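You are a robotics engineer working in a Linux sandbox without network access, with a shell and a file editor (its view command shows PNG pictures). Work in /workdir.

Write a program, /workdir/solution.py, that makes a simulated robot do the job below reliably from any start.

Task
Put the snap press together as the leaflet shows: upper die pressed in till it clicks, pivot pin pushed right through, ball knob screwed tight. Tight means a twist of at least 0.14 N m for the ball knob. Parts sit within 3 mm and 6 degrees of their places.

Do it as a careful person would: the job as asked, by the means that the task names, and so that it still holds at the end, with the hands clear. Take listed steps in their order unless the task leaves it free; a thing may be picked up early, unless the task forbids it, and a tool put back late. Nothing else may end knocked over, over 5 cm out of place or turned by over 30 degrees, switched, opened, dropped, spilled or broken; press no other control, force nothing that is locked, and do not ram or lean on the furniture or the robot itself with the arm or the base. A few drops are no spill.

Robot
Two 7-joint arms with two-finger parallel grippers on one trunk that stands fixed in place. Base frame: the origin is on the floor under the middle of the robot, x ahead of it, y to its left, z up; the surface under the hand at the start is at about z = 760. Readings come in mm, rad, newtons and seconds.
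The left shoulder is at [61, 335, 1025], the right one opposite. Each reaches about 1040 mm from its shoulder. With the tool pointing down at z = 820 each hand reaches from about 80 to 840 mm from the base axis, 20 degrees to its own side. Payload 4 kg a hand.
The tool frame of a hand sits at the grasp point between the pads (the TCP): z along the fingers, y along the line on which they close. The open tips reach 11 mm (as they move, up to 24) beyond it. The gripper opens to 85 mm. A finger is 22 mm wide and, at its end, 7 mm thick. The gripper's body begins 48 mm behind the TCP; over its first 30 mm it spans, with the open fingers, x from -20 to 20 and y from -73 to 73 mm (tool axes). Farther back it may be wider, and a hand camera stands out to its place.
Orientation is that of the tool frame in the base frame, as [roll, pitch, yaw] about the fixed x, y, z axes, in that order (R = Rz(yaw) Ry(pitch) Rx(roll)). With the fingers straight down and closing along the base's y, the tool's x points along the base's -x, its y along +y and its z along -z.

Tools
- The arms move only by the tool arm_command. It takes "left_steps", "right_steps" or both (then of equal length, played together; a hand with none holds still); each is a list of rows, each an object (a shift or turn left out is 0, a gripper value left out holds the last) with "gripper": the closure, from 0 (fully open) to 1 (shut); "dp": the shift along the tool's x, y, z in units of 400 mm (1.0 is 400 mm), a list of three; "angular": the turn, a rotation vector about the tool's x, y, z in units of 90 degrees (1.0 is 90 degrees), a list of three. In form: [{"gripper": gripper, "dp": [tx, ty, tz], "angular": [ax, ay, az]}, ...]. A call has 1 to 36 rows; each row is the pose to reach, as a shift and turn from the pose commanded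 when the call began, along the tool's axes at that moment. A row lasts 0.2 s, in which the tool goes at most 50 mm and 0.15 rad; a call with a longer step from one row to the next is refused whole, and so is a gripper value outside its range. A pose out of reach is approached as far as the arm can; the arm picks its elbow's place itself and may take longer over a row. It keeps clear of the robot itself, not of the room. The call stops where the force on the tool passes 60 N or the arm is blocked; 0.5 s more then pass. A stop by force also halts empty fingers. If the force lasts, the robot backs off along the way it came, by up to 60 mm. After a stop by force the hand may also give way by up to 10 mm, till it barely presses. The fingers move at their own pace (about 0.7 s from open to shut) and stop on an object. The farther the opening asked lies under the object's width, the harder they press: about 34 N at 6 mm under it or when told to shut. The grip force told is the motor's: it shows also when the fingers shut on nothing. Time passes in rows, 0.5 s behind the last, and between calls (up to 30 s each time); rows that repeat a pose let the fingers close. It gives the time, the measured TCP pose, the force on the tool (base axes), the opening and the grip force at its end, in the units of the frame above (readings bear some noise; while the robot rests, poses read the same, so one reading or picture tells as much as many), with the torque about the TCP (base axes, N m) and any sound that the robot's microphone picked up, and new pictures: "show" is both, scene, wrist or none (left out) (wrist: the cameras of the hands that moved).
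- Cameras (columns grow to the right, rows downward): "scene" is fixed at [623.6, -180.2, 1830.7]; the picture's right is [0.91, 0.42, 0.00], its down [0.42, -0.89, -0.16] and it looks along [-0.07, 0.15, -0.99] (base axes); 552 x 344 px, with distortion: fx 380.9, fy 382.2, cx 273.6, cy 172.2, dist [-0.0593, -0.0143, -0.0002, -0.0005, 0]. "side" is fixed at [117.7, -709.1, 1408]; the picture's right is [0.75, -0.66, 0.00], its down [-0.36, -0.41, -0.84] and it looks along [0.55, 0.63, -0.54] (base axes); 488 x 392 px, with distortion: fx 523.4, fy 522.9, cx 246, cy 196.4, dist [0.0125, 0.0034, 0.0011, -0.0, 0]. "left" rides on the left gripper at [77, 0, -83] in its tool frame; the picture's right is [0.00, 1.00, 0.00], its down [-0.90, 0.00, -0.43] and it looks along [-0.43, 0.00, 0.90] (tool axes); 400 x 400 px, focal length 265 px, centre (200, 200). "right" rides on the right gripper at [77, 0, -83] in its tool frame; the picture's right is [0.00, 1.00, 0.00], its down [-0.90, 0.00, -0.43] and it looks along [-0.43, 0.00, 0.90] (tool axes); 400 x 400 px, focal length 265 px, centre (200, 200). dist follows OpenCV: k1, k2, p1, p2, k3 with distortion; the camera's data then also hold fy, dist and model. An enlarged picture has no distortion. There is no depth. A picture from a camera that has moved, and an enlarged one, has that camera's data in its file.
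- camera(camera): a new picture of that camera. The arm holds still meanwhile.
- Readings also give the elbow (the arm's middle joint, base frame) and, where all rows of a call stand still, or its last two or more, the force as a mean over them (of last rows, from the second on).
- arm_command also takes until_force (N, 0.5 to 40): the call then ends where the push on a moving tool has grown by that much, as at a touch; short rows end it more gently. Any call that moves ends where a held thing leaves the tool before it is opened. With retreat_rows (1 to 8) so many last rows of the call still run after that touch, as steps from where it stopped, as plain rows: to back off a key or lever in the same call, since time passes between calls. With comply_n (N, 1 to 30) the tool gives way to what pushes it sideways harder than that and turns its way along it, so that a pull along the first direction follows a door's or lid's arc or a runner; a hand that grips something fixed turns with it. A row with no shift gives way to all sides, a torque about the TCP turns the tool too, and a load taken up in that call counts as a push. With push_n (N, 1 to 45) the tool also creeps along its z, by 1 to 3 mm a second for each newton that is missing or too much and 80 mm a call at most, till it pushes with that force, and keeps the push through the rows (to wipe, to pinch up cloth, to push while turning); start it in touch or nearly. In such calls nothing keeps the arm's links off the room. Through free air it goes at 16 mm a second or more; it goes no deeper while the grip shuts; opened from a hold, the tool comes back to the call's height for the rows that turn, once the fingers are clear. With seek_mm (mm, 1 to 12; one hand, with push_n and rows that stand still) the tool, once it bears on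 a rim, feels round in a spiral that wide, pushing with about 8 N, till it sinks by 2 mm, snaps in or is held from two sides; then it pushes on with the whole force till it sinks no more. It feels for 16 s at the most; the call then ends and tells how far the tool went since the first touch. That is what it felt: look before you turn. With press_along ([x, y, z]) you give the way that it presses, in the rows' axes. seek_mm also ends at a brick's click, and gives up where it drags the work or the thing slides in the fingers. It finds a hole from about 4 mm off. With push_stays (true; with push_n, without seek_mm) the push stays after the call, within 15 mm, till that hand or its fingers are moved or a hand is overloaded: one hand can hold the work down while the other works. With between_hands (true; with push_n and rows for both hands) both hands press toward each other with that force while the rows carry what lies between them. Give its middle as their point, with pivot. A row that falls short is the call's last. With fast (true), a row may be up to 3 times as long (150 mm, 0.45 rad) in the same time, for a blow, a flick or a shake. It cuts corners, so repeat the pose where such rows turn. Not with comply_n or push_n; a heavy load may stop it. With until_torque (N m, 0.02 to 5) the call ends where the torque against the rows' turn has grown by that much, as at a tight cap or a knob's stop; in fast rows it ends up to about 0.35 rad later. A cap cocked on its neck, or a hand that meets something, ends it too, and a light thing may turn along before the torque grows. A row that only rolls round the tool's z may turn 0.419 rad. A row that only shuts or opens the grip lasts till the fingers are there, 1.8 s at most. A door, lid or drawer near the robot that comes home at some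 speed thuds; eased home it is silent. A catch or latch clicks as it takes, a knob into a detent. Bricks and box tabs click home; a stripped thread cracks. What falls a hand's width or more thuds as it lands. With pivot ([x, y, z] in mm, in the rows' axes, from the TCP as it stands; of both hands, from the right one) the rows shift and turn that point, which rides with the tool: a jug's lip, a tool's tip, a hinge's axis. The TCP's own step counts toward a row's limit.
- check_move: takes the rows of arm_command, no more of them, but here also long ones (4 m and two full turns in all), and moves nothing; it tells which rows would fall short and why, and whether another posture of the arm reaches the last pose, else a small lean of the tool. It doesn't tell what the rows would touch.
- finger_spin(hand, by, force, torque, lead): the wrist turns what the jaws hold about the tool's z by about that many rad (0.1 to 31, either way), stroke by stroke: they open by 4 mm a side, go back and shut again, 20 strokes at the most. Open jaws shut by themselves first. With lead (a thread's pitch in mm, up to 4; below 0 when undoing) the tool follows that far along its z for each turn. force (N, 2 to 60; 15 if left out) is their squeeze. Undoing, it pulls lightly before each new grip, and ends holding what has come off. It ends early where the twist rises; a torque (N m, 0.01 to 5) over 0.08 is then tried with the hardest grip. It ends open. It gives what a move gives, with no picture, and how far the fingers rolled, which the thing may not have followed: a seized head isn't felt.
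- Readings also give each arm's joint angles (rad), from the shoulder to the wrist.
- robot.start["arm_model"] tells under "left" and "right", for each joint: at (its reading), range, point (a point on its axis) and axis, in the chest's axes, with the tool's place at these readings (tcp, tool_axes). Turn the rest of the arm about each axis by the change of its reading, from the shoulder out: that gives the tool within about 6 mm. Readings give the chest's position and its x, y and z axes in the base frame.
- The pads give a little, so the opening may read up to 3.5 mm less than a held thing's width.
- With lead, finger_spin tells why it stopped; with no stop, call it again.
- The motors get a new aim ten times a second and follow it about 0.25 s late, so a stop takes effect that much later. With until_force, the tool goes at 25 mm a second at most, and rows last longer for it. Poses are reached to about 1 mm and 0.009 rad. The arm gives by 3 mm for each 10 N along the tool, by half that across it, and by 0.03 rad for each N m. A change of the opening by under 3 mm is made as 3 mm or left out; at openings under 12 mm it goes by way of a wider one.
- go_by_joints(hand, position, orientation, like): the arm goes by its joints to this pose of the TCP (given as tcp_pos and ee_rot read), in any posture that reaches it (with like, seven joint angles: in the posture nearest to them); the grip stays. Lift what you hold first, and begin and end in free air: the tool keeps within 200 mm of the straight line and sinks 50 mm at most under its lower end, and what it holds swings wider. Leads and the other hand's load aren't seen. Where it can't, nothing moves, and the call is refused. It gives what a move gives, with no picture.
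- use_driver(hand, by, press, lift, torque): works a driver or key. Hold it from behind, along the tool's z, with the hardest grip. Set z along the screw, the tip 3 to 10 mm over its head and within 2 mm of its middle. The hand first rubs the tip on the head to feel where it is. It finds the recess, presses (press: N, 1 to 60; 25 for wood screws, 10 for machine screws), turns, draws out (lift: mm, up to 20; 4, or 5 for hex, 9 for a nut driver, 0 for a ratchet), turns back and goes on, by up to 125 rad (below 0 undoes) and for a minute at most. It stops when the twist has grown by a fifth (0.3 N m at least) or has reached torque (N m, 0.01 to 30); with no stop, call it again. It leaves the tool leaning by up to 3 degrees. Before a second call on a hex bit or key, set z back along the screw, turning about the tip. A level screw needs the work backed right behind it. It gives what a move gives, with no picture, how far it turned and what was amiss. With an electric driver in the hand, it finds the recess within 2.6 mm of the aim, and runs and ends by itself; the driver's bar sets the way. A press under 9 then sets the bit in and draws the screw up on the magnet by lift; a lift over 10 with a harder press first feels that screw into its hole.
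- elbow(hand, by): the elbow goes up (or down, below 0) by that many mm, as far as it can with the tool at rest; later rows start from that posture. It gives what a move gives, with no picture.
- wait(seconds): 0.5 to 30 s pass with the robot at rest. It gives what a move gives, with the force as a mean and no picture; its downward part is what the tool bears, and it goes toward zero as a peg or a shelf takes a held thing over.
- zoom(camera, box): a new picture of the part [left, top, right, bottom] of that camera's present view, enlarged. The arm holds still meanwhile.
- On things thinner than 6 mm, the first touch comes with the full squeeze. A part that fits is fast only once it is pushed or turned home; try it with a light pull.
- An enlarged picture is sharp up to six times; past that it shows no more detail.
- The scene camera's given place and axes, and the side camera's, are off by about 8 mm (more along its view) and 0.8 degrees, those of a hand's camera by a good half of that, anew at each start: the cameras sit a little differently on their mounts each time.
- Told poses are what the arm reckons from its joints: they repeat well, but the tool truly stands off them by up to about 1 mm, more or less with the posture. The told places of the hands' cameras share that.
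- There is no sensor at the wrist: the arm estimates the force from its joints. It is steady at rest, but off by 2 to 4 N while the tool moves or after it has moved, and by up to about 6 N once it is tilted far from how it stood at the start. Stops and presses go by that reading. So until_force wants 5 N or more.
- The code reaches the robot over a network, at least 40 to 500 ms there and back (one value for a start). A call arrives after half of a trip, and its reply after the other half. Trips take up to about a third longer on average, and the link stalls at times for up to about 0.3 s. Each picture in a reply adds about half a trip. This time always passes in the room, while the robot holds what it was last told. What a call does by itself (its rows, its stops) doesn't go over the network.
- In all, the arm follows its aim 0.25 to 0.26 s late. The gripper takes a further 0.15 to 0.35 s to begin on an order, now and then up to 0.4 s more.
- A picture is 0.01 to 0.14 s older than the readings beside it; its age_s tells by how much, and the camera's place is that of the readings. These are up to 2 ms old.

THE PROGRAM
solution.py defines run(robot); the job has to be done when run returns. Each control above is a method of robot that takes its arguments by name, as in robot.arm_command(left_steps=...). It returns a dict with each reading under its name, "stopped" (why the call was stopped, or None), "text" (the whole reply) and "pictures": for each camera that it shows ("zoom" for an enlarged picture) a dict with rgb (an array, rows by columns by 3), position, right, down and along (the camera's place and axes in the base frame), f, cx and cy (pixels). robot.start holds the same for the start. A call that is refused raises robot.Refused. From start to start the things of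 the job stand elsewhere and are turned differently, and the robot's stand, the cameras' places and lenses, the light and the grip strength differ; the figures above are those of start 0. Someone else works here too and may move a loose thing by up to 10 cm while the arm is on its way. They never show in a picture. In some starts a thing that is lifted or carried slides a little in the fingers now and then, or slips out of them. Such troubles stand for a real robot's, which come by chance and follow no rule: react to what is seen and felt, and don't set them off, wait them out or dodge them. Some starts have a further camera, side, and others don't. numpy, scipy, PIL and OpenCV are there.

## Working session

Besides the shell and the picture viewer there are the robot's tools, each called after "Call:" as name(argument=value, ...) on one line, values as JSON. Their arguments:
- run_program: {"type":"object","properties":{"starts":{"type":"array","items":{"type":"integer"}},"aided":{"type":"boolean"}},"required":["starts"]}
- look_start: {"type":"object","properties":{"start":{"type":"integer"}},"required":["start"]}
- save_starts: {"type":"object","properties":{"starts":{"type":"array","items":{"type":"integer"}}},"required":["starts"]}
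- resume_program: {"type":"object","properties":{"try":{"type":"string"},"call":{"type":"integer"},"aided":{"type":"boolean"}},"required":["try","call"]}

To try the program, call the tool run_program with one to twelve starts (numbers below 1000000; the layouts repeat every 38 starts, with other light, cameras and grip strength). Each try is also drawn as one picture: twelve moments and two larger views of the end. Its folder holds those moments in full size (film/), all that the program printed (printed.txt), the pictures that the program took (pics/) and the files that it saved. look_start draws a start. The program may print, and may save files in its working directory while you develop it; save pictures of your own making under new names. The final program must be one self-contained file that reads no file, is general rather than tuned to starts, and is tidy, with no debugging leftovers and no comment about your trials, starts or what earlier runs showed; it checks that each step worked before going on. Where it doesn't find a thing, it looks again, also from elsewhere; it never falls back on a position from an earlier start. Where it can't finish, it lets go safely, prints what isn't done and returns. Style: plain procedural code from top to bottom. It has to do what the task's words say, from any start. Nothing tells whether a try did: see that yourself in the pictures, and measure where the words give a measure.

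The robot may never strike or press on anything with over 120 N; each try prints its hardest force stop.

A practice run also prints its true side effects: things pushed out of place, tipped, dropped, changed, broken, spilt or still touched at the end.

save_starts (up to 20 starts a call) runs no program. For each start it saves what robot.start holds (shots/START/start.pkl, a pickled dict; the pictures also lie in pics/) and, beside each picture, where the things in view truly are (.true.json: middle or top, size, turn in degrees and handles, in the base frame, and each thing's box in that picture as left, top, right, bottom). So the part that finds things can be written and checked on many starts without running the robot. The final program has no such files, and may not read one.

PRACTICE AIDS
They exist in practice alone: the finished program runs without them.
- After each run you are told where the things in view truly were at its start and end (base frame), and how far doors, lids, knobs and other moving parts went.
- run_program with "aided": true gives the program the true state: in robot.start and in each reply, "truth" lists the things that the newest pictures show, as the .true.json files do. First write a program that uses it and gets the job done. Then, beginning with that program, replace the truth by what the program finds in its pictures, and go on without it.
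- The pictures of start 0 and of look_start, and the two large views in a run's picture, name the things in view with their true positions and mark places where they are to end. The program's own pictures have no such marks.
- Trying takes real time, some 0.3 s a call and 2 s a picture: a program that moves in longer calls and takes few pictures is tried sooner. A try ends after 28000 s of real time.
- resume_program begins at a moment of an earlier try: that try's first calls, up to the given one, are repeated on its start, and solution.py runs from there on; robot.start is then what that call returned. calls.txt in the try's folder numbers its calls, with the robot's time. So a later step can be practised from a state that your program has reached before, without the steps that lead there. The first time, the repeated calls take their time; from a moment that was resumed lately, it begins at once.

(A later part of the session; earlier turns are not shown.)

```bash
cd /workdir/runs; r=$(ls -d 044*); echo $r; cut -c1-200 $r/log.txt | grep -v "ease . went.*short 0\|press l 40" | sed -n '8,90p'
```

```text
044_start85
[328 82s]  v02_m_upperdie moved [ 2.39 -0.37 -0.61] [-0.1  0.4 -0.1] sup [0.99 1.  ] [1. 0.] frame moved [0.  0.1] 
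[340 100s]  grip right upper die 30.7 -> 21.5 [ 0.4  0.7 -3.1]
[392 195s]  v03_m_upperdie moved [ 1.12  0.49 -0.25] [ 0.3 -0.1  0.1] sup [0.99 0.94 0.99] [0.87 0.98 0.8 ] frame moved [-0.3 -0.1] 
[403 229s]  hold_down left 40 True [-2.6  4.  40.2] slope 47
[417 276s]  press r 12 z -1.2 [ 40.4 -12.2]
[418 282s]  press r 17 z -1.0 [ 40.5 -17.3]
[419 288s]  press r 22 z -0.5 [ 40.4 -22.3]
[420 295s]  press r 26 z 3.5 [ 40.5 -25.1]
[421 302s]  press r 2 z -0.7 [40.2 -1. ]
[438 356s]  v04_m_upperdie moved [-4.29  0.2   0.76] [-0.1  0.9 -0.4] sup [0.97 0.92 1.  ] [0.87 0.98 0.78] frame moved [-0.2 -0.1] 
[450 391s]  hold_down left 40 True [-2.9  3.8 40.6] slope 47
[453 403s]  ease r went 2.4 short 1.10 F [-1.61 -1.23 -0.6 ]
[461 434s]  press r 12 z -1.4 [ 40.8 -11.7]
[462 440s]  press r 17 z -1.1 [ 40.6 -18. ]
[463 447s]  press r 22 z -0.9 [ 40.7 -22.2]
[464 453s]  TEXT heard: snap
[464 453s]  press r 26 z 0.6 [ 40.7 -25.9]
[465 460s]  press r 2 z 0.3 [40.2 -3. ]
[481 496s]  v05_m_upperdie moved [ 0.59  0.19 -0.16] [0.1 0.2 0.1] sup [1.   0.99] [0.96 0.98] frame moved [ 0.4 -0. ] 
[481 496s]  check upper die -0.12 d[ 0.13  0.06 -0.12] tilt[ 0.1 -0.2] yaw -0.2 truth [685.0, 26.0, 860.0] y89.0 t180
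[481 496s] ===== lever
[493 521s]  v06_r_lever [ 503.9 -161.7  783.9] z[0.02 0.   1.  ] sup 0.97 truth [503.0, -161.0, 785.0] y-93.0 t0
[493 521s]  examine lever [ 506. -165.  777.] True
[493 522s]  plan right -95 slope 50 cost 0.9 38
[499 533s]  last_look right lever [-1.75  1.35  0.47]
[509 543s]  grip right lever 20.3 -> 11.9 [3.3 0.5 3.6]
[535 599s]  v07_m_lever moved [ 0.74  0.24 -0.85] [ 1.1 -0.3 -0.8] sup [0.96 0.92 0.96] [0.95 0.83 0.84] frame moved [-0.6 -0.2] 
[547 618s]  ease r went 5.9 short 1.46 F [-2.05 -0.76  0.8 ]
[548 625s]  ease r went 22.1 short 1.34 F [-0.57 -1.75 -0.5 ]
[554 637s]  seat_lever True d[ 1.69 -0.27  0.08] tilt[ 0.1 -0.2] yaw -0.2
[566 657s]  v08_m_lever None sup [0.42 0.33] [0.88 0.88] frame moved [0. 0.] 
[575 675s]  v09_m_lever None sup [0.43 0.35 0.23 0.28] [0.88 0.9  0.85 0.85] frame moved [0. 0.] 
[575 675s] PRINT lever: the lever isn't in its place
[575 675s] ===== recover
[595 720s]  v10_r_lever [680.8  25.2 976.3] z[0.14 0.03 0.99] sup 0.95 truth [681.0, 26.0, 976.0] y175.0 t8
[595 720s]  examine lever [687.  25. 975.] True
[595 720s] ===== lever
[600 737s]  v11_r_lever [680.6  25.5 976.5] z[0.14 0.04 0.99] sup 0.91 truth [681.0, 26.0, 976.0] y175.0 t8
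[600 737s]  examine lever [681.  25. 976.] True
[600 738s]  plan left -95 slope 57 cost 1.4 28
[603 746s]  last_look left lever [ 0.93  0.   -0.46]
[609 754s]  grip left lever 20.3 -> 11.9 [-1.1  0.2  0.8]
[636 834s]  v12_m_lever moved [ 0.38 -0.52 -0.69] [-0.   0.4 -0.6] sup [0.99 0.92 0.96] [0.82 0.93 0.88] frame moved [ 0.1 -0.1] 
[647 859s]  seat_lever True d[-0.14 -0.47  1.43] tilt[-0.   0.1] yaw 0.0
[659 877s]  v13_m_lever moved [-0.49 -0.59 -0.07] [ 0.1 -0.2 -0.3] sup [0.98 0.91] [0.89 0.83] frame moved [-0.   0.2] 
[659 877s]  check lever -0.11 d[-0.39 -0.66 -0.11] tilt[-0.1 -0. ] yaw -0.2 truth [687.0, 26.0, 974.0] y175.0 t0
[659 877s] ===== pin
[668 893s]  v14_r_pin [ 734.4 -212.3  778.2] z[-0.78  0.63 -0.02] sup 0.93 truth [735.0, -211.0, 778.0] y-126.0 t90
[668 893s]  examine pin [ 736. -211.  778.] True
[668 894s]  plan left head slope 58 cost 2.0 10
[680 915s]  last_look left pin [-0.5   0.04  0.12]
[688 924s]  grip left pin 26.7 -> 17.7 [-0.2 -1.1  1.6]
[723 998s]  v15_m_pin moved [-0.89 -0.37  0.13] [ 0.2 -1.5 -0.3] sup [0.97 0.99 0.99] [0.89 0.98 0.95] frame moved [ 0.1 -0.1] lever d[-0.39 -0.66 -0.11] tilt[-0.1 -0. ] yaw -0.2 [1.   1.   0.95]
[749 1037s]  v16_m_pin moved [ 0.47 -0.63  0.33] [ 0.6  0.1 -0. ] sup [1. 1.] [0.92 0.67] frame moved [ 0.1 -0.1] lever d[-0.39 -0.66 -0.11] tilt[-0.1 -0. ] yaw -0.2 [0.88 0.95]
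[749 1037s]  check pin 0.26 d[ 0.34 -0.74  0.26] tilt[ 0.1 -0.6] yaw -0.0 truth [600.0, 35.0, 968.0] y176.0 t91
[749 1037s] ===== knob
[755 1050s]  v17_r_knob [750.4 142.2 804.3] z[-0.  0.  1.] sup 0.92 truth [750.0, 143.0, 804.0] y-102.0 t0
[761 1063s]  v18_r_knob [750.7 142.5 804.8] z[-0.42  0.12  0.9 ] sup 0.93 truth [750.0, 143.0, 804.0] y-102.0 t0
[761 1064s]  examine knob [750. 143. 805.] True
[761 1065s]  plan left 60 slope 33 cost 0.8 25
[768 1082s]  last_look left knob [-0.55  0.2   0.25]
[775 1089s]  grip left knob 44.7 -> 35.1 [-0.4  0.6  2.8]
[808 1159s]  v19_m_knob moved [-0.29 -0.68 -0.07] [-0.3  0.9 -0.1] sup [1.   0.71 0.47] [0.97 0.   0.  ] frame moved [0.4 0.5] lever d[-0.47 -0.4  -0.23] tilt[-0.1 -0.7] yaw -0.4 [0.94 0.98 0.99]
[815 1174s]  ease l went 0.8 short 5.32 F [ 1.06 -2.12  6.3 ]
[821 1188s]  ease l went 0.2 short 5.12 F [ 1.83 -1.76  9.4 ]
[827 1203s]  ease l went 0.4 short 5.05 F [ 2.93 -1.78 10.  ]
[833 1216s]  ease l went 0.2 short 5.16 F [ 1.08 -1.12  8.4 ]
[839 1232s]  ease l went 0.2 short 5.01 F [ 1.46 -0.79  8.7 ]
[845 1247s]  ease l went 0.3 short 4.84 F [1.49 1.42 8.5 ]
[851 1260s]  ease l went 0.2 short 4.93 F [-1.07 -0.57  9.5 ]
[868 1298s]  v20_m_knob moved [-0.64  0.18 -0.13] [-0.7 -5.  -0.3] sup [1.   0.82 0.59] [0.92 0.   0.  ] frame moved [ 0.7 -0.4] lever d[-1.13  0.71 -0.22] tilt[-0.1 -0.6] yaw 0.2 [0.98 0.97 0.94]
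[877 1316s]  ease l went 1.4 short 4.59 F [ 0.78 -1.14  4.7 ]
[883 1331s]  ease l went 2.1 short 4.55 F [0.69 0.06 5.1 ]
[889 1347s]  ease l went 0.9 short 4.80 F [ 2.14 -1.94  6.7 ]
[895 1362s]  ease l went 1.3 short 4.67 F [ 0.27 -2.28  4.8 ]
[901 1377s]  ease l went 1.4 short 4.24 F [-0.65 -2.05  4.4 ]
[907 1392s]  ease l went 1.4 short 4.57 F [ 1.81 -0.16  5.3 ]
[913 1408s]  ease l went 1.8 short 4.07 F [ 0.82 -0.24  5.4 ]
[932 1450s]  v21_m_knob moved [ 0.18 -0.25  0.13] [-0. -6.  0.] sup [1.   0.82 0.77] [0.89 0.   0.  ] frame moved [0.2 0. ] lever d[-0.87  0.65 -0.15] tilt[-0.  -0.6] yaw 0.3 [0.81 0.97 0.95]
[944 1466s]  ease l went 2.0 short 3.63 F [0.29 0.12 5.3 ]
[950 1477s]  ease l went 1.9 short 3.28 F [ 0.62 -1.66  5.3 ]
[956 1490s]  ease l went 2.8 short 3.38 F [ 0.79 -1.24  5.8 ]
[962 1503s]  ease l went 2.2 short 3.53 F [-0.04 -0.9   4.6 ]
```

```bash
cd /workdir; ls; ls dev; wc -l dev/p*.py; cat dev/b.sh; ls runs | tail -30
```

```text
dev
mont.py
pics
runs
shots
solution.py
start0
D.pkl
an.py
b.sh
base0.py
c1.py
d2.py
d3.py
dbg.py
dims.py
e1.py
e2.py
e3.py
e4.py
ed.py
f2.py
feas.py
kin0.py
log.txt
m1.py
m2.py
m3.py
meas.py
mj.py
mk.sh
off.py
old25
old26
old29
old34
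old38
old39
p1_shapes.py
p2_arm.py
p3a_take.py
p3b_see.py
p3c_find.py
p4_plan.py
p5_job.py
rect.py
t1.py
t2.py
t3.py
t4.py
t46.py
t5.py
x0.py
x0_old.py
x1.py
x10.py
x11.py
x12.py
x13.py
x2.py
x3.py
x4.py
x5.py
x6.py
x7.py
x8.py
x9.py
xm.py
   214 dev/p1_shapes.py
   423 dev/p2_arm.py
   135 dev/p3a_take.py
   441 dev/p3b_see.py
   239 dev/p3c_find.py
   296 dev/p4_plan.py
   571 dev/p5_job.py
  2319 total
#!/bin/bash
# b.sh            : development build;  b.sh RUN CALL : build that resumes from runs/RUN/state_CALL.pkl;  b.sh final
cd /workdir/dev; F="p1_shapes.py p2_arm.py p3a_take.py p3b_see.py p3c_find.py p4_plan.py p5_job.py"
if [ "$1" = final ]; then cat $F > ../solution.py; exit; fi
cat $F dbg.py > ../solution.py
if [ -n "$1" ]; then echo "STATE = '$(base64 -w0 ../runs/$1/state_$2.pkl)'; CALL = $2" >> ../solution.py; fi
if [ -n "$3" ]; then cat $3 >> ../solution.py; fi
python3 -m pyflakes ../solution.py 2>/dev/null; python3 -c "exec(open('../solution.py').read())"
034_start76
034_start79
035_start51
036_start51
037_start51
038_start51
039_start117
039_start77
039_start78
039_start80
039_start81
039_start82
039_start84
039_start87
039_start93
039_start94
040_start115
040_start83
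040_start85
040_start86
040_start88
040_start89
040_start90
040_start91
040_start92
040_start95
041_start85
042_start85
043_start85
044_start85
```

```bash
cd /workdir/dev; cat p1_shapes.py p2_arm.py | head -c 29000
```

```text
"""Put the snap press together as its leaflet shows.

Poses are 4 x 4 matrices, lengths are in mm. Every thing is a few convex solids; the same
solids serve to find it in the pictures and to keep the arms clear of it.
"""
import functools
import itertools

import cv2
import numpy as np
from scipy.sparse.csgraph import dijkstra
from scipy.spatial import ConvexHull
from scipy.spatial.distance import cdist
from scipy.spatial.transform import Rotation

TABLE = 760.0
HANDS = ("left", "right")
OTHER = {"left": "right", "right": "left"}
SIDE = {"left": 1, "right": -1}

link = {}      # the robot and its newest readings
arms = {}      # hand -> its kinematic model
eyes = {}      # camera -> correction of its told pose
things = {}    # name -> pose of each thing that stands on the table
fitted = {}    # name -> pose, in the frame's axes, of each part that is in the press
held = {}      # hand -> (name, pose in the tool's axes, width between the pads)
chance = np.random.default_rng(0)


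class Setback(Exception):
    """A step went amiss and has to be taken up again."""


# ---------------------------------------------------------------- poses

inv = np.linalg.inv
norm = np.linalg.norm


def shift(x=0.0, y=0.0, z=0.0):
    pose = np.eye(4)
    pose[:3, 3] = x, y, z
    return pose


def spin(vector):
    pose = np.eye(4)
    pose[:3, :3] = Rotation.from_rotvec(vector).as_matrix()
    return pose


def turn(axis, degrees):
    return spin(np.eye(3)["xyz".index(axis)] * np.radians(degrees))


def unit(vector):
    return vector / norm(vector, axis=-1, keepdims=True)


def placed(pose, points):
    """The points, carried by a pose or by each of a stack of poses."""
    return np.asarray(points, float) @ pose[..., :3, :3].swapaxes(-1, -2) + pose[..., None, :3, 3]


def rotation_of(pose):
    return Rotation.from_matrix(pose[..., :3, :3]).as_rotvec()


def heading(pose):
    return np.degrees(np.arctan2(pose[1, 0], pose[0, 0]))


def degrees_between(a, b):
    return np.degrees(np.arccos(np.clip(np.sum(a * b, -1), -1, 1)))


def raised(pose, height):
    return shift(z=height) @ pose


LEVEL, FLAT, DOWN = np.eye(4), turn("y", 90), turn("y", 180)


# ---------------------------------------------------------------- shapes

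DIAGONALS = unit(np.array([d for d in itertools.product((-1.0, 0, 1), repeat=3) if any(d)]))
UP = (0, 0, 1)


def circle(radius, z, count=36):
    angle = np.arange(count) * 2 * np.pi / count
    return np.c_[radius * np.cos(angle), radius * np.sin(angle), np.full(count, float(z))]


def lathe(*profile, count=36):
    return np.vstack([circle(radius, z, count) for radius, z in profile])


def grid(xs, ys, zs):
    return np.array(list(itertools.product(*map(np.atleast_1d, (xs, ys, zs)))), float)


def oblong(x0, x1, y0, y1, z):
    return np.array([(x0, y0, z), (x1, y0, z), (x1, y1, z), (x0, y1, z)], float)


def slab(core, radius, z0, z1, fillet):
    """A polygon grown by radius and drawn out along z, with rounded rims."""
    profile = [(radius - fillet * (1 - np.cos(a)), z) for a in np.radians([0, 30, 60, 90])
               for z in (z0 + fillet * (1 - np.sin(a)), z1 - fillet * (1 - np.sin(a)))]
    core = np.c_[np.array(core, float)[:, :2], np.zeros(len(core))]
    return (core[:, None] + lathe(*profile, count=24)).reshape(-1, 3)


def on_edge(points):
    """A shape drawn in x and y, stood up into x and z."""
    return points[:, [0, 2, 1]]


def solid(points):
    hull = ConvexHull(points)
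    points = points[hull.vertices]
    normals = unit(np.unique(np.r_[hull.equations[:, :3], DIAGONALS].round(2), axis=0))
    low, high = points.min(0), points.max(0)
    return {"points": points, "normals": normals, "reach": (points @ normals.T).max(0), "low": low, "high": high,
            "middle": np.r_[(low + high) / 2, 1], "radius": norm(points - (low + high) / 2, axis=1).max()}


def shape(solids, lines=()):
    """Convex solids, and closed lines (with the way that they face) that show on them."""
    solids = [solid(points) for points in solids]
    return {"solids": solids, "lines": lines, "corners": np.vstack([grid(*zip(piece["low"], piece["high"])) for piece in solids])}


# The frame's origin is on the table under the ram; x points to the column, -y to the pin's head.
ANVIL, GUIDE_TOP, FORK_FLOOR, FORK_TOP, CHEEK = 39.5, 151.8, 197.0, 223.0, 16.0
PIVOT = np.array([85.3, 0, 208.2])
STUD = -185.0
COLUMN_CORES = ([(19, 116.8), (75, 109), (75, 155.9), (19, 148.8)],
                [(59.3, 160), (65.6, 194), (108.3, 194), (111.6, 123), (69, 94), (55, 113)],
                [(68.5, 110), (71.5, 19), (123.7, 19), (111, 127)], [(56, 19), (75, 43), (90, 19)])
CHEEK_CORE = oblong(68.7, 107.4, 200.6, 219.4, 0)
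LEVER_SIDE = np.array([(17.2, 11, 0), (19.2, 10.2, 0), (20, 8.2, 0), (20, -7.7, 0), (19.2, -9.7, 0), (17.2, -10.5, 0),
                       (-105, -10.5, 0), (-178, 0.3, 0), (-178, 11, 0)])
BALL = [(17.8 * np.cos(a), 19 + 17.8 * np.sin(a)) for a in np.radians(np.linspace(-30, 88, 11))]

SHAPES = {
    "frame": shape(
        [slab(oblong(-52.5, 112.8, -27.6, 27.6, 0), 22.3, 1.6, 19.2, 3.4),
         lathe((21.8, 19.2), (17.9, ANVIL)),
         slab(oblong(-12.6, 12.6, -12.6, 12.6, 0), 8.3, 112.2, GUIDE_TOP, 1.5),
         lathe((20.75, GUIDE_TOP), (20.75, 155), (20.25, 155.5)),
         *[on_edge(slab(core, 3, -15.8, 15.8, 3)) for core in COLUMN_CORES],
         on_edge(slab(CHEEK_CORE, 3.6, 7, CHEEK, 0.5)),
         on_edge(slab(CHEEK_CORE, 3.6, -CHEEK, -7, 0.5)),
         grid((106, 111.2), (-7, 7), (FORK_FLOOR, 210.7))],
        [(circle(4.7, ANVIL), UP), (circle(17.6, ANVIL), UP), (circle(17.9, 155.5), UP),
         (oblong(-8.4, 8.4, -8.4, 8.4, GUIDE_TOP), UP),
         (on_edge(circle(4.4, CHEEK)) + PIVOT, (0, 1, 0)), (on_edge(circle(4.4, -CHEEK)) + PIVOT, (0, -1, 0))]),
    "lower die": shape([lathe((11.5, 14.3), (11.9, 14.7), (11.9, 30.6), (11.5, 31)), lathe((4, 0), (4.7, 0.8), (4.7, 14.3))],
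                       [(circle(11.5, 31), UP)]),
    "spring": shape([lathe((14.3, 0), (15.6, 1.3), (15.6, 30.7), (14.3, 32))]),
    "ram": shape([lathe((15, 80), (16.5, 81.5), (16.5, 90.2), (13.7, 93)),
                  np.r_[grid((-7.9, 7.9), (-7.9, 7.9), (2.5, 80)), oblong(-6, 6, -6, 6, 0)]],
                 [(circle(14.6, 93), UP)] + [(grid(7.9 * x, 7.9 * y, (2.5, 80)), (0.4 * x, 0.4 * y, 0)) for x in (-1, 1) for y in (-1, 1)]),
    "upper die": shape([lathe((10.3, 0), (11, 0.7), (11, 14.8), (10.5, 15.3)), lathe((4, 15.3), (4, 23), (2.8, 24.5))],
                       [(circle(10.6, 15.3), UP)]),
    "lever": shape(
        [on_edge(np.r_[LEVER_SIDE + (0, 0, 5.7), LEVER_SIDE - (0, 0, 5.7)]),
         lathe((7.2, 0.5), (8.6, 2), (8.6, 10), (7.6, 11)) + (STUD, 0, 0),
         lathe((3.85, 11), (3.85, 22), (3.1, 23)) + (STUD, 0, 0)],
        [(oblong(-105, -16.4, -5.6, 5.6, 11), UP), (oblong(-16.4, 18.1, -5.6, 5.6, 11), UP),
         (grid((-178, -105), -5.6, 11), UP), (grid((-178, -105), 5.6, 11), UP),
         (on_edge(circle(4.5, 5.7)), (0, 1, 0)), (on_edge(circle(4.5, -5.7)), (0, -1, 0))]),
    "pin": shape([lathe((8.3, 0), (8.95, 0.7), (8.95, 10.9), (7.85, 12)), lathe((2.7, -38), (3.85, -35.3), (3.85, 0))]),
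    "knob": shape([lathe((10.5, 0), *BALL)], [(circle(10.5, 0), (0, 0, -1))]),
    "rack": shape([slab(oblong(-64, 64, -22, 22, 0), 6, 0, 26, 0.5)], [(oblong(-69.5, 69.5, -27.5, 27.5, 26), UP)]),
    "rest": shape([grid((-75, 75), (-35, 35), (0, 8))] + [grid((x - 5.75, x + 5.75), (y - 3.75, y + 3.75), (8, 16)) for x in (-55, 55) for y in (-11, 11)],
                  [(oblong(-75, 75, -35, 35, 8), UP)]),
    "cradle": shape([grid((-20, 20), (-20, 20), (0, 19))]),
    "leaflet": shape([np.r_[grid((-210, 210), -96, (0, 4)), grid((-210, 210), (54, 58), 265)], grid((-210, 210), (-90, 96), (0, 4))]),
}

SEATS = {
    "lower die": shift(z=25),
    "spring": shift(z=GUIDE_TOP),
    "ram": shift(z=FORK_FLOOR - 93),
    "upper die": shift(z=FORK_FLOOR - 93 - 15.3),
    "lever": shift(*PIVOT),
    "pin": shift(*PIVOT) @ shift(y=-CHEEK) @ turn("x", 90),
    "knob": shift(*PIVOT) @ shift(STUD, 0, 11),
}


def corners(name, pose):
    return placed(pose, SHAPES[name]["corners"])


def middle_of(name, pose):
    points = corners(name, LEVEL)
    return placed(pose, [(points.min(0) + points.max(0)) / 2])[0]


def lowest(name, pose):
    return min(placed(pose, piece["points"])[:, 2].min() for piece in SHAPES[name]["solids"])


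def scene(without=()):
    """All that stands on the table, as name -> pose."""
    poses = dict(things)
    poses.update({name: things["frame"] @ pose for name, pose in fitted.items()})
    return {name: pose for name, pose in poses.items() if name not in without}


# ---------------------------------------------------------------- the robot's body

CAMERA = shift(77, 0, -83) @ turn("y", -25.45) @ turn("z", 90)
SWIVELS = np.radians([-40, -20, 0, 15, 30, 45, 60, 72, 84, 92, 98, 104])    # of the elbow, outward from upright


def tip(width):
    """How far the fingertips reach beyond the TCP at this opening."""
    return np.sqrt(57 ** 2 - (width / 2 - 5.5) ** 2) - 33


def hand_balls(width):
    """The gripper as balls (x, y, z, radius) in the tool's axes."""
    y, z = width / 2, tip(width)
    knuckle, elbow = np.array([0, y + 23, z - 50]), np.array([0, 56 + width / 11, -66 - width / 4])
    finger = [(grid((-7.5, -2.5, 2.5, 7.5), y + 3.5, z - np.arange(3.5, 36, 5)), 3.5),
              (grid(0, y + 6.7, z - np.arange(11, 40, 6)), 7),
              (grid((-7, 7), y + np.array([7, 15, 23]), z - 46), 7.5),
              (np.linspace(knuckle, elbow, 4)[1:], 14)]
    finger += [(np.linspace((x, y + 7, z - 62), (x, 14, -76), 3), 8) for x in (-11.5, 11.5)]
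    body = [(grid(0, (-22, 0, 22), (-69, -88)), 22), (circle(27, -112, 8), 14),
            (grid(0, 0, np.arange(-130, -260, -30)), 42), (grid(-42, (-5, 5), (-95, -112)), 17),
            (grid(82, (-4, 4), -99), 23), (grid(55, 0, -115), 12), (grid(60, (-30, 0, 30), -150), 25)]
    parts = finger + [(points * (1, -1, 1), radius) for points, radius in finger] + body
    return np.vstack([np.c_[points, np.full(len(points), radius)] for points, radius in parts])


def part_balls(name, pose):
    """A part as small balls along the edges of its solids' boxes."""
    balls = []
    for piece in SHAPES[name]["solids"]:
        low, high = piece["low"], piece["high"]
        radius = min(high - low) / 2
        axes = [np.linspace(a + radius, b - radius, 1 + int((b - a - 1.5 * radius) // radius)) for a, b in zip(low, high)]
        centres = placed(pose, grid(*axes))
        balls.append(np.c_[centres, np.full(len(centres), radius * 1.2)])
    return np.vstack(balls)


def load_arm(model, chest):
    arm = {"at": np.array(model["at"]), "range": np.array(model["range"]), "axis": unit(np.array(model["axis"])),
           "point": np.array(model["point"]) + chest, "tool": shift(*(np.array(model["tcp"]) + chest))}
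    arm["tool"][:3, :3] = Rotation.from_matrix(np.array(model["tool_axes"]).T).as_matrix()
    tool, points, axes = (value[0] for value in forward(arm, np.zeros(7)))
    arm.update(shoulder=points[1], lengths=np.diff(np.r_[points[[1, 3, 5], 2], tool[2, 3]]),
               signs=axes.sum(1).round(), upright=tool[:3, :3])
    return arm


def forward(arm, angles):
    """Tool poses, and points and axes of the joints, for a stack of postures."""
    angles = np.atleast_2d(angles)
    pose = np.tile(np.eye(4), (len(angles), 1, 1))
    points, axes = [], []
    for point, axis, change in zip(arm["point"], arm["axis"], (angles - arm["at"]).T):
        points.append(pose[:, :3, :3] @ point + pose[:, :3, 3])
        axes.append(pose[:, :3, :3] @ axis)
        pose[:, :3, :3] = pose[:, :3, :3] @ Rotation.from_rotvec(change[:, None] * axis).as_matrix()
        pose[:, :3, 3] = points[-1] - pose[:, :3, :3] @ point
    return pose @ arm["tool"], np.stack(points, 1), np.stack(axes, 1)


def exact_postures(hand, poses, angles):
    """The postures next to the given ones that put the tool at the poses."""
    arm = arms[hand]
    for _ in range(12):
        tools, points, axes = forward(arm, angles)
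        errors = np.c_[(poses[..., :3, 3] - tools[:, :3, 3]) / 300, rotation_of(poses @ inv(tools))]
        rates = np.concatenate([np.cross(axes, tools[:, None, :3, 3] - points) / 300, axes], 2)
        steps = (rates @ np.linalg.solve(rates.swapaxes(1, 2) @ rates + 1e-3 * np.eye(6), errors[..., None]))[..., 0]
        angles = np.clip(angles + steps / np.maximum(1, 2 * abs(steps).max(1, keepdims=True)), *(arm["range"] + (0.04, -0.04)).T)
    return angles


def ball_joint(rotation):
    """Both ways to make a rotation from turns about z, y and z."""
    first = np.arctan2(rotation[..., 1, 2], rotation[..., 0, 2])
    second = np.arccos(np.clip(rotation[..., 2, 2], -1, 1))
    third = np.arctan2(rotation[..., 2, 1], -rotation[..., 2, 0])
    other = [first - np.copysign(np.pi, first), -second, third - np.copysign(np.pi, third)]
    return np.stack([first, second, third], -1), np.stack(other, -1)


def all_postures(hand, poses):
    """For each pose: angles [..., swivel, branch, 7], elbows, wrist, and whether it is in reach."""
    arm = arms[hand]
    upper, fore, last = arm["lengths"]
    wrist = (poses[..., :3, 3] - last * poses[..., :3, 2])[..., None, :]
    span = norm(wrist - arm["shoulder"], axis=-1, keepdims=True)
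    along = (wrist - arm["shoulder"]) / span
    sideways = unit(np.cross(UP, along))
    out = np.cos(SWIVELS)[:, None] * np.cross(along, sideways) + SIDE[hand] * np.sin(SWIVELS)[:, None] * sideways
    cosine = np.clip((upper ** 2 + span ** 2 - fore ** 2) / (2 * upper * span), -0.9999, 0.9999)
    u = cosine * along + np.sqrt(1 - cosine ** 2) * out
    elbow = arm["shoulder"] + upper * u
    v = unit(wrist - elbow)
    hinge = np.cross(out, along)
    shoulders = ball_joint(np.stack([np.cross(hinge, u), hinge, u], -1))
    wrists = ball_joint(np.stack([np.cross(hinge, v), hinge, v], -2) @ (poses[..., None, :3, :3] @ arm["upright"].T))
    bend = np.radians(degrees_between(u, v))[..., None]
    angles = np.stack([np.concatenate([s, bend, w], -1) for s in shoulders for w in wrists], -2)
    return angles * arm["signs"], elbow, wrist, span[..., 0, 0] < upper + fore - 6


def arm_balls(hand, elbow, wrist):
    """Upper arm and forearm as balls, with some room to spare."""
    shoulder = arms[hand]["shoulder"]
    centres = [shoulder + (elbow - shoulder) * t for t in (0.4, 0.55, 0.7, 0.85)]
    centres += [elbow + (wrist - elbow) * t for t in (0, 0.2, 0.4, 0.6, 0.8, 1)]
    return np.stack(centres, -2), np.array([62.0] * 5 + [56.0] * 5)


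def tool_balls(hand):
    """The gripper as it is now, with what it holds."""
    balls = hand_balls(opening(hand))
    return np.r_[balls, part_balls(*held[hand][:2])] if hand in held else balls


def body_balls(hand, angles, balls):
    tools, points, _ = forward(arms[hand], angles)
    centres, radii = arm_balls(hand, points[:, 3], points[:, 5])
    return np.concatenate([centres, placed(tools, balls[:, :3])], 1), np.r_[radii, balls[:, 3]]


def room_gap(centres, radii, obstacles, far=40.0):
    """The least gap between each set of balls and the table or the obstacles."""
    points = centres.reshape(-1, 3)
    radii = np.broadcast_to(radii, centres.shape[:-1]).ravel()
    gaps = np.minimum(points[:, 2] - TABLE - radii, far)
    for name, pose in obstacles.items():
        box = corners(name, pose)
        near = np.flatnonzero(points[:, 2] - radii - far < box[:, 2].max())
        near = near[np.maximum(box.min(0) - points[near], points[near] - box.max(0)).max(1) < radii[near] + far]
        local = placed(inv(pose), points[near])
        for piece in SHAPES[name]["solids"] if len(near) else ():
            close = np.maximum(piece["low"] - local, local - piece["high"]).max(1) - radii[near] < gaps[near]
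            index = near[close]
            depth = (local[close] @ piece["normals"].T - piece["reach"]).max(1)
            gaps[index] = np.minimum(gaps[index], depth - radii[index])
    return gaps.reshape(centres.shape[:-1]).min(-1)


def ball_gap(centres, radii, others, far=40.0):
    """The least gap between each set of balls and some other balls (x, y, z, radius)."""
    points = centres.reshape(-1, 3)
    radii = np.broadcast_to(radii, centres.shape[:-1]).ravel()
    gaps = np.full(len(points), far)
    for group in (others[others[:, 3] < 12], others[others[:, 3] >= 12]):
        if len(group):
            low, high = (group[:, :3] - group[:, 3:]).min(0), (group[:, :3] + group[:, 3:]).max(0)
            near = np.flatnonzero(np.maximum(low - points, points - high).max(1) < radii + far)
            gaps[near] = np.minimum(gaps[near], (cdist(points[near], group[:, :3]) - group[:, 3]).min(1) - radii[near])
    return gaps.reshape(centres.shape[:-1]).min(-1)


def robot_balls(hand, other_angles=None):
    """What this hand's arm must keep clear of: the trunk's post, both arms' feet and the other arm."""
    feet = [np.c_[grid(*arms[side]["shoulder"][:2], np.arange(780, 1050, 60)), np.full(5, 58)] for side in HANDS]
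    post = np.c_[grid(0, 0, np.arange(780, 1700, 50)), np.full(19, 55)]
    other = OTHER[hand]
    centres, radii = body_balls(other, posture(other) if other_angles is None else other_angles, tool_balls(other))
    return np.vstack(feet + [post, np.c_[centres[0], radii]])


def wrist_share(poses, elbow, wrist):
    """The largest share of an upright load's moment that a motor of the wrist has to bear."""
    tool_z, forearm = poses[..., None, :3, 2], unit(wrist - elbow)
    axes = np.stack([forearm, unit(np.cross(forearm, tool_z))])
    return abs((axes * np.cross(tool_z, UP)).sum(-1)).max(0)


def best_postures(hand, paths, obstacles, others, heavy=False):
    """For each path of tool poses, its easiest first posture and that one's strain (inf if there is none)."""
    angles, elbow, wrist, in_reach = all_postures(hand, paths)
    low, high = arms[hand]["range"].T
    margin = np.minimum(angles - low, high - angles).min(-1)
    centres, radii = arm_balls(hand, elbow, wrist)
    gap = np.minimum(room_gap(centres, radii, obstacles), ball_gap(centres, radii, others))[..., None]
    strain = (np.maximum(0, 0.5 - margin) * 4 + np.maximum(0, 0.6 - abs(angles[..., 5])) * 4
              + np.maximum(0, 0.75 - angles[..., 3]) * 4 + np.maximum(0, 30 - gap) / 30
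              + 0.3 * abs(SWIVELS - 0.3)[:, None] + 0.3 * (angles[..., 1] < 0))
    if heavy:
        strain[:, -2:] += 100 * np.maximum(0, wrist_share(paths, elbow, wrist) - 0.5)[:, -2:, :, None]
    else:
        strain[..., SWIVELS > np.pi / 2, :] = np.inf
    strain[(margin < 0.12) | (gap < 0) | ~in_reach[..., None, None]] = np.inf
    jumps = abs(np.diff(angles, axis=1)).max(-1).max(1, initial=0)
    strain = np.where(jumps < 1.2, strain.max(1) + 0.5 * jumps, np.inf).reshape(len(paths), -1)
    first = angles[:, 0].reshape(len(paths), -1, 7)
    pick = (strain + 0.06 * abs(first - posture(hand)).sum(-1)).argmin(1)
    rows = np.arange(len(paths))
    return first[rows, pick], strain[rows, pick]


# ---------------------------------------------------------------- readings and moves

def call(control, **arguments):
    """Use a control of the robot; note its readings and sounds, and whether a hand has lost its part."""
    reply = getattr(link["robot"], control)(**arguments)
    link.update({key: value for key, value in reply.items() if key.startswith(HANDS)})
    link["heard"] += "".join(line for line in reply["text"].splitlines() if line.startswith("heard"))
    for hand, (name, carried, width) in list(held.items()):
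        if opening(hand) < max(width - 5, 3):
            del held[hand]
            things[name] = shift(*middle_of(name, tool(hand) @ carried)[:2]) @ laid(name, LEVEL)
            raise Setback(f"the {name} slipped out of the fingers")
    return reply


def tool(hand):
    pose = shift(*link[hand + "_tcp_pos"])
    pose[:3, :3] = Rotation.from_euler("xyz", link[hand + "_ee_rot"]).as_matrix()
    return pose


def posture(hand):
    return np.array(link[hand + "_joint angles"])


def opening(hand):
    return link[hand + "_opening"]


def force(hand):
    return np.array(link[hand + "_ft_force"])


def torque(hand):
    return np.array(link[hand + "_wrist_torque"])


def row(change):
    return {"dp": list(change[:3, 3] / 400), "angular": list(rotation_of(change) * 2 / np.pi)}


def jaws(width):
    return {"gripper": float(np.clip(1 - width / 85, 0, 1))}


def follow(hand, changes, **options):
    """Move the tool through poses given in its own axes, one in each row."""
    return call("arm_command", **{hand + "_steps": [row(change) for change in changes]}, **options)


def glide(hand, goal, step, **options):
    """Move the tool straight to the goal, by about step mm a row."""
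    change = inv(tool(hand)) @ goal
    way, angle = change[:3, 3], rotation_of(change)
    count = int(np.clip(np.ceil(max(norm(way) / step, norm(angle) / min(0.09, step / 100))), 1, 36))
    return follow(hand, [shift(*way * t) @ spin(angle * t) for t in np.arange(1, count + 1) / count], **options)


def short_of(hand, goal):
    return norm(tool(hand)[:3, 3] - goal[:3, 3])


def settle(hand, goal, within=2.0):
    """Move straight to the goal through free air, and correct till the tool is there."""
    for _ in range(5):
        if glide(hand, goal, 10)["stopped"]:
            raise Setback(f"the {hand} arm was stopped on its way")
        if short_of(hand, goal) < within and norm(rotation_of(inv(goal) @ tool(hand))) < within / 50:
            return
    if short_of(hand, goal) > within + 3:
        raise Setback(f"the {hand} arm fell short")


def ease(hand, goal, step, limit=8):
    """Move straight to the goal till something resists; gives how far short of it the tool is."""
    for _ in range(4):
        before = short_of(hand, goal)
        if not glide(hand, goal, step, until_force=limit)["stopped"] or not 1.5 < short_of(hand, goal) < before - 3:
            break
    return short_of(hand, goal)


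def set_jaws(hand, width):
    call("arm_command", **{hand + "_steps": [jaws(width)] * 2})
    return opening(hand)


def fall_risk(hand, angles, goal):
    """How badly the held part would fare if it fell from these postures: from high up, askew, or near the table's edge."""
    name, carried, _ = held[hand]
    poses = forward(arms[hand], np.vstack([angles, goal]))[0] @ carried
    height = placed(poses, corners(name, LEVEL))[..., 2].min(1) - TABLE
    borders = ConvexHull(link["places"]).equations
    outside = np.maximum(0, (poses[:, :2, 3] @ borders[:, :2].T + borders[:, 2]).max(1))
    return (height / 40 + outside / 25 + degrees_between(poses[:, 2, :3], poses[-1, 2, :3]) / 50)[:-1]


def low_postures(hand, start, goal, count=70):
    """Postures between start and goal that have the held part just over the table, as upright as it is at the goal."""
    carried, balls = held[hand][1], tool_balls(hand)
    shares = chance.uniform(-0.15, 1.15, (count, 1)).clip(0, 1)
    angles = start + shares * (goal - start)
    first, last = forward(arms[hand], [start, goal])[0] @ carried
    parts = forward(arms[hand], angles)[0] @ carried
    ups = parts[:, :3, :3] @ last[2, :3]
    righting = unit(np.cross(ups, UP) + 1e-9) * np.radians(degrees_between(ups, np.array(UP)))[:, None]
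    parts[:, :3, :3] = Rotation.from_rotvec(righting).as_matrix() @ parts[:, :3, :3]
    parts[:, :3, 3] = first[:3, 3] + shares * (last - first)[:3, 3] + chance.normal(0, 55, (count, 3))
    tools = parts @ inv(carried)
    tools[:, 2, 3] += TABLE + 28 + chance.exponential(25, count) - (placed(tools, balls[:, :3])[..., 2] - balls[:, 3]).min(1)
    return exact_postures(hand, tools, angles)


def find_way(hand, start, goal, obstacles):
    """Postures from start to goal between which the arm can swing freely, or None. A part is carried low."""
    balls, others = tool_balls(hand), robot_balls(hand)

    def gaps(angles):
        centres, radii = body_balls(hand, angles, balls)
        return np.minimum(room_gap(centres, radii, obstacles), ball_gap(centres, radii, others))

    ends = np.array([start, goal])
    end_gaps = gaps(ends)

    def free(angles):
        away = abs(angles[:, None] - ends).max(-1)
        return gaps(angles) >= np.minimum(24, (end_gaps - 2 + 40 * away).min(1))

    retreats = [raised(pose, up) @ shift(z=-back) for pose in forward(arms[hand], ends)[0]
                for up, back in ((25, 0), (70, 0), (0, 70), (160, 30), (280, 0))]
    nodes = np.vstack([exact_postures(hand, np.array(retreats), np.repeat(ends, 5, 0)),
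                       start + chance.random((70, 1)) * (goal - start) + chance.normal(0, 0.45, (70, 7)),
                       low_postures(hand, start, goal) if hand in held else ends[:0]])
    nodes = np.clip(nodes, *(arms[hand]["range"] + (0.1, -0.1)).T)
    nodes = np.r_[ends, nodes[free(nodes)]]
    weights = (1.5, 1.5, 1, 1, 0.6, 0.6, 0.3)
    lengths = cdist(nodes * weights, nodes * weights) + 0.1
    if hand in held:
        risks = fall_risk(hand, ((nodes + nodes[:, None]) / 2).reshape(-1, 7), goal).reshape(lengths.shape)
        lengths *= 1 + np.maximum(0, (4 * risks + risks.diagonal() + risks.diagonal()[:, None]) / 6)
    cleared = set()
    for _ in range(1500):
        before = dijkstra(lengths, indices=1, return_predecessors=True)[1]
        if before[0] < 0:
            break
        way = [0]
        while way[-1] != 1:
            way.append(before[way[-1]])
        for a, b in zip(way, way[1:]):
            if (a, b) not in cleared:
                line = np.linspace(nodes[a], nodes[b], 3 + int(norm((nodes[a] - nodes[b]) * weights) / 0.04))
                if not (free(line[2::5]).all() and free(line).all()):
                    lengths[a, b] = lengths[b, a] = 0
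                    break
                cleared.add((a, b))
        else:
            return nodes[way]
    return None


def short_swings(hand, start, goal):
    """Ends of swings so short that the tool's way in each is nearly straight, and slow if it holds a part."""
    middle = (start + goal) / 2
    a, b, c = forward(arms[hand], [start, middle, goal])[0][:, :3, 3]
    if norm(b - (a + c) / 2) < 18 and abs(goal - start).max() < 1.6 and (hand not in held or norm(c - a) < 70):
        return [goal]
    return short_swings(hand, start, middle) + short_swings(hand, middle, goal)


def travel(hand, pose, angles):
    """Bring the tool to a pose in free air, in the given posture, round all that is in the way."""
    goal = exact_postures(hand, pose, angles)[0]
    for _ in range(4):
        way = find_way(hand, posture(hand), goal, scene())
        if way is None:
            continue
        stops = [stop for a, b in zip(way, way[1:]) for stop in short_swings(hand, a, b)]
        poses = list(forward(arms[hand], stops)[0][:-1]) + [pose]
        try:
            for stop, there in zip(stops, poses):
                reply = call("go_by_joints", hand=hand, position=list(there[:3, 3]), like=list(stop),
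                             orientation=list(Rotation.from_matrix(there[:3, :3]).as_euler("xyz")))
                if reply["stopped"]:
                    break
            else:
                return True
        except link["robot"].Refused:
            continue
    return False


def rate_paths(hand, paths, bodies, obstacles, least, others, heavy=False):
    """Cost (inf if it can't be done) and first posture for each path of tool poses; bodies has the tool's balls at each pose.

    After setbacks the costs are blurred, so that a plan that failed isn't all that is tried.
    """
    cost, angles = np.full(len(paths), np.inf), np.zeros((len(paths), 7))
    good = np.flatnonzero(all_postures(hand, paths)[3].all(1))
    gap = np.full(len(paths), np.inf)
    for k, balls in enumerate(bodies):
        centres = placed(paths[good, k], balls[:, :3])
        gap[good] = np.minimum(gap[good], room_gap(centres, balls[:, 3], obstacles, least + 6))
        gap[good] = np.minimum(gap[good], ball_gap(centres, balls[:, 3], others, least + 6))
        good = good[gap[good] > least]
    if len(good):
        angles[good], strain = best_postures(hand, paths[good], obstacles, others, heavy)
        cost[good] = strain + np.maximum(0, least + 5 - gap[good]) / 3 + chance.exponential(link["doubt"], len(good))
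        cost[good] += 0.2 * abs(angles[good] - posture(hand)).sum(1) * (hand in held)
    return cost, angles


def go_to_best(hand, poses, extra):
    """Travel to the easiest of these poses and open the jaws, if empty, out of the camera's way; gives whether it got to one."""
    balls = tool_balls(hand) if hand in held else hand_balls(85)
    cost, angles = rate_paths(hand, poses[:, None], [balls], scene(), 18, robot_balls(hand))
    cost = cost + extra + 0.1 * abs(angles - posture(hand)).sum(1)
    there = any(travel(hand, poses[best], angles[best]) for best in np.argsort(cost)[:3] if np.isfinite(cost[best]))
    if there and hand not in held and opening(hand) < 80:
        set_jaws(hand, 85)
    return
```

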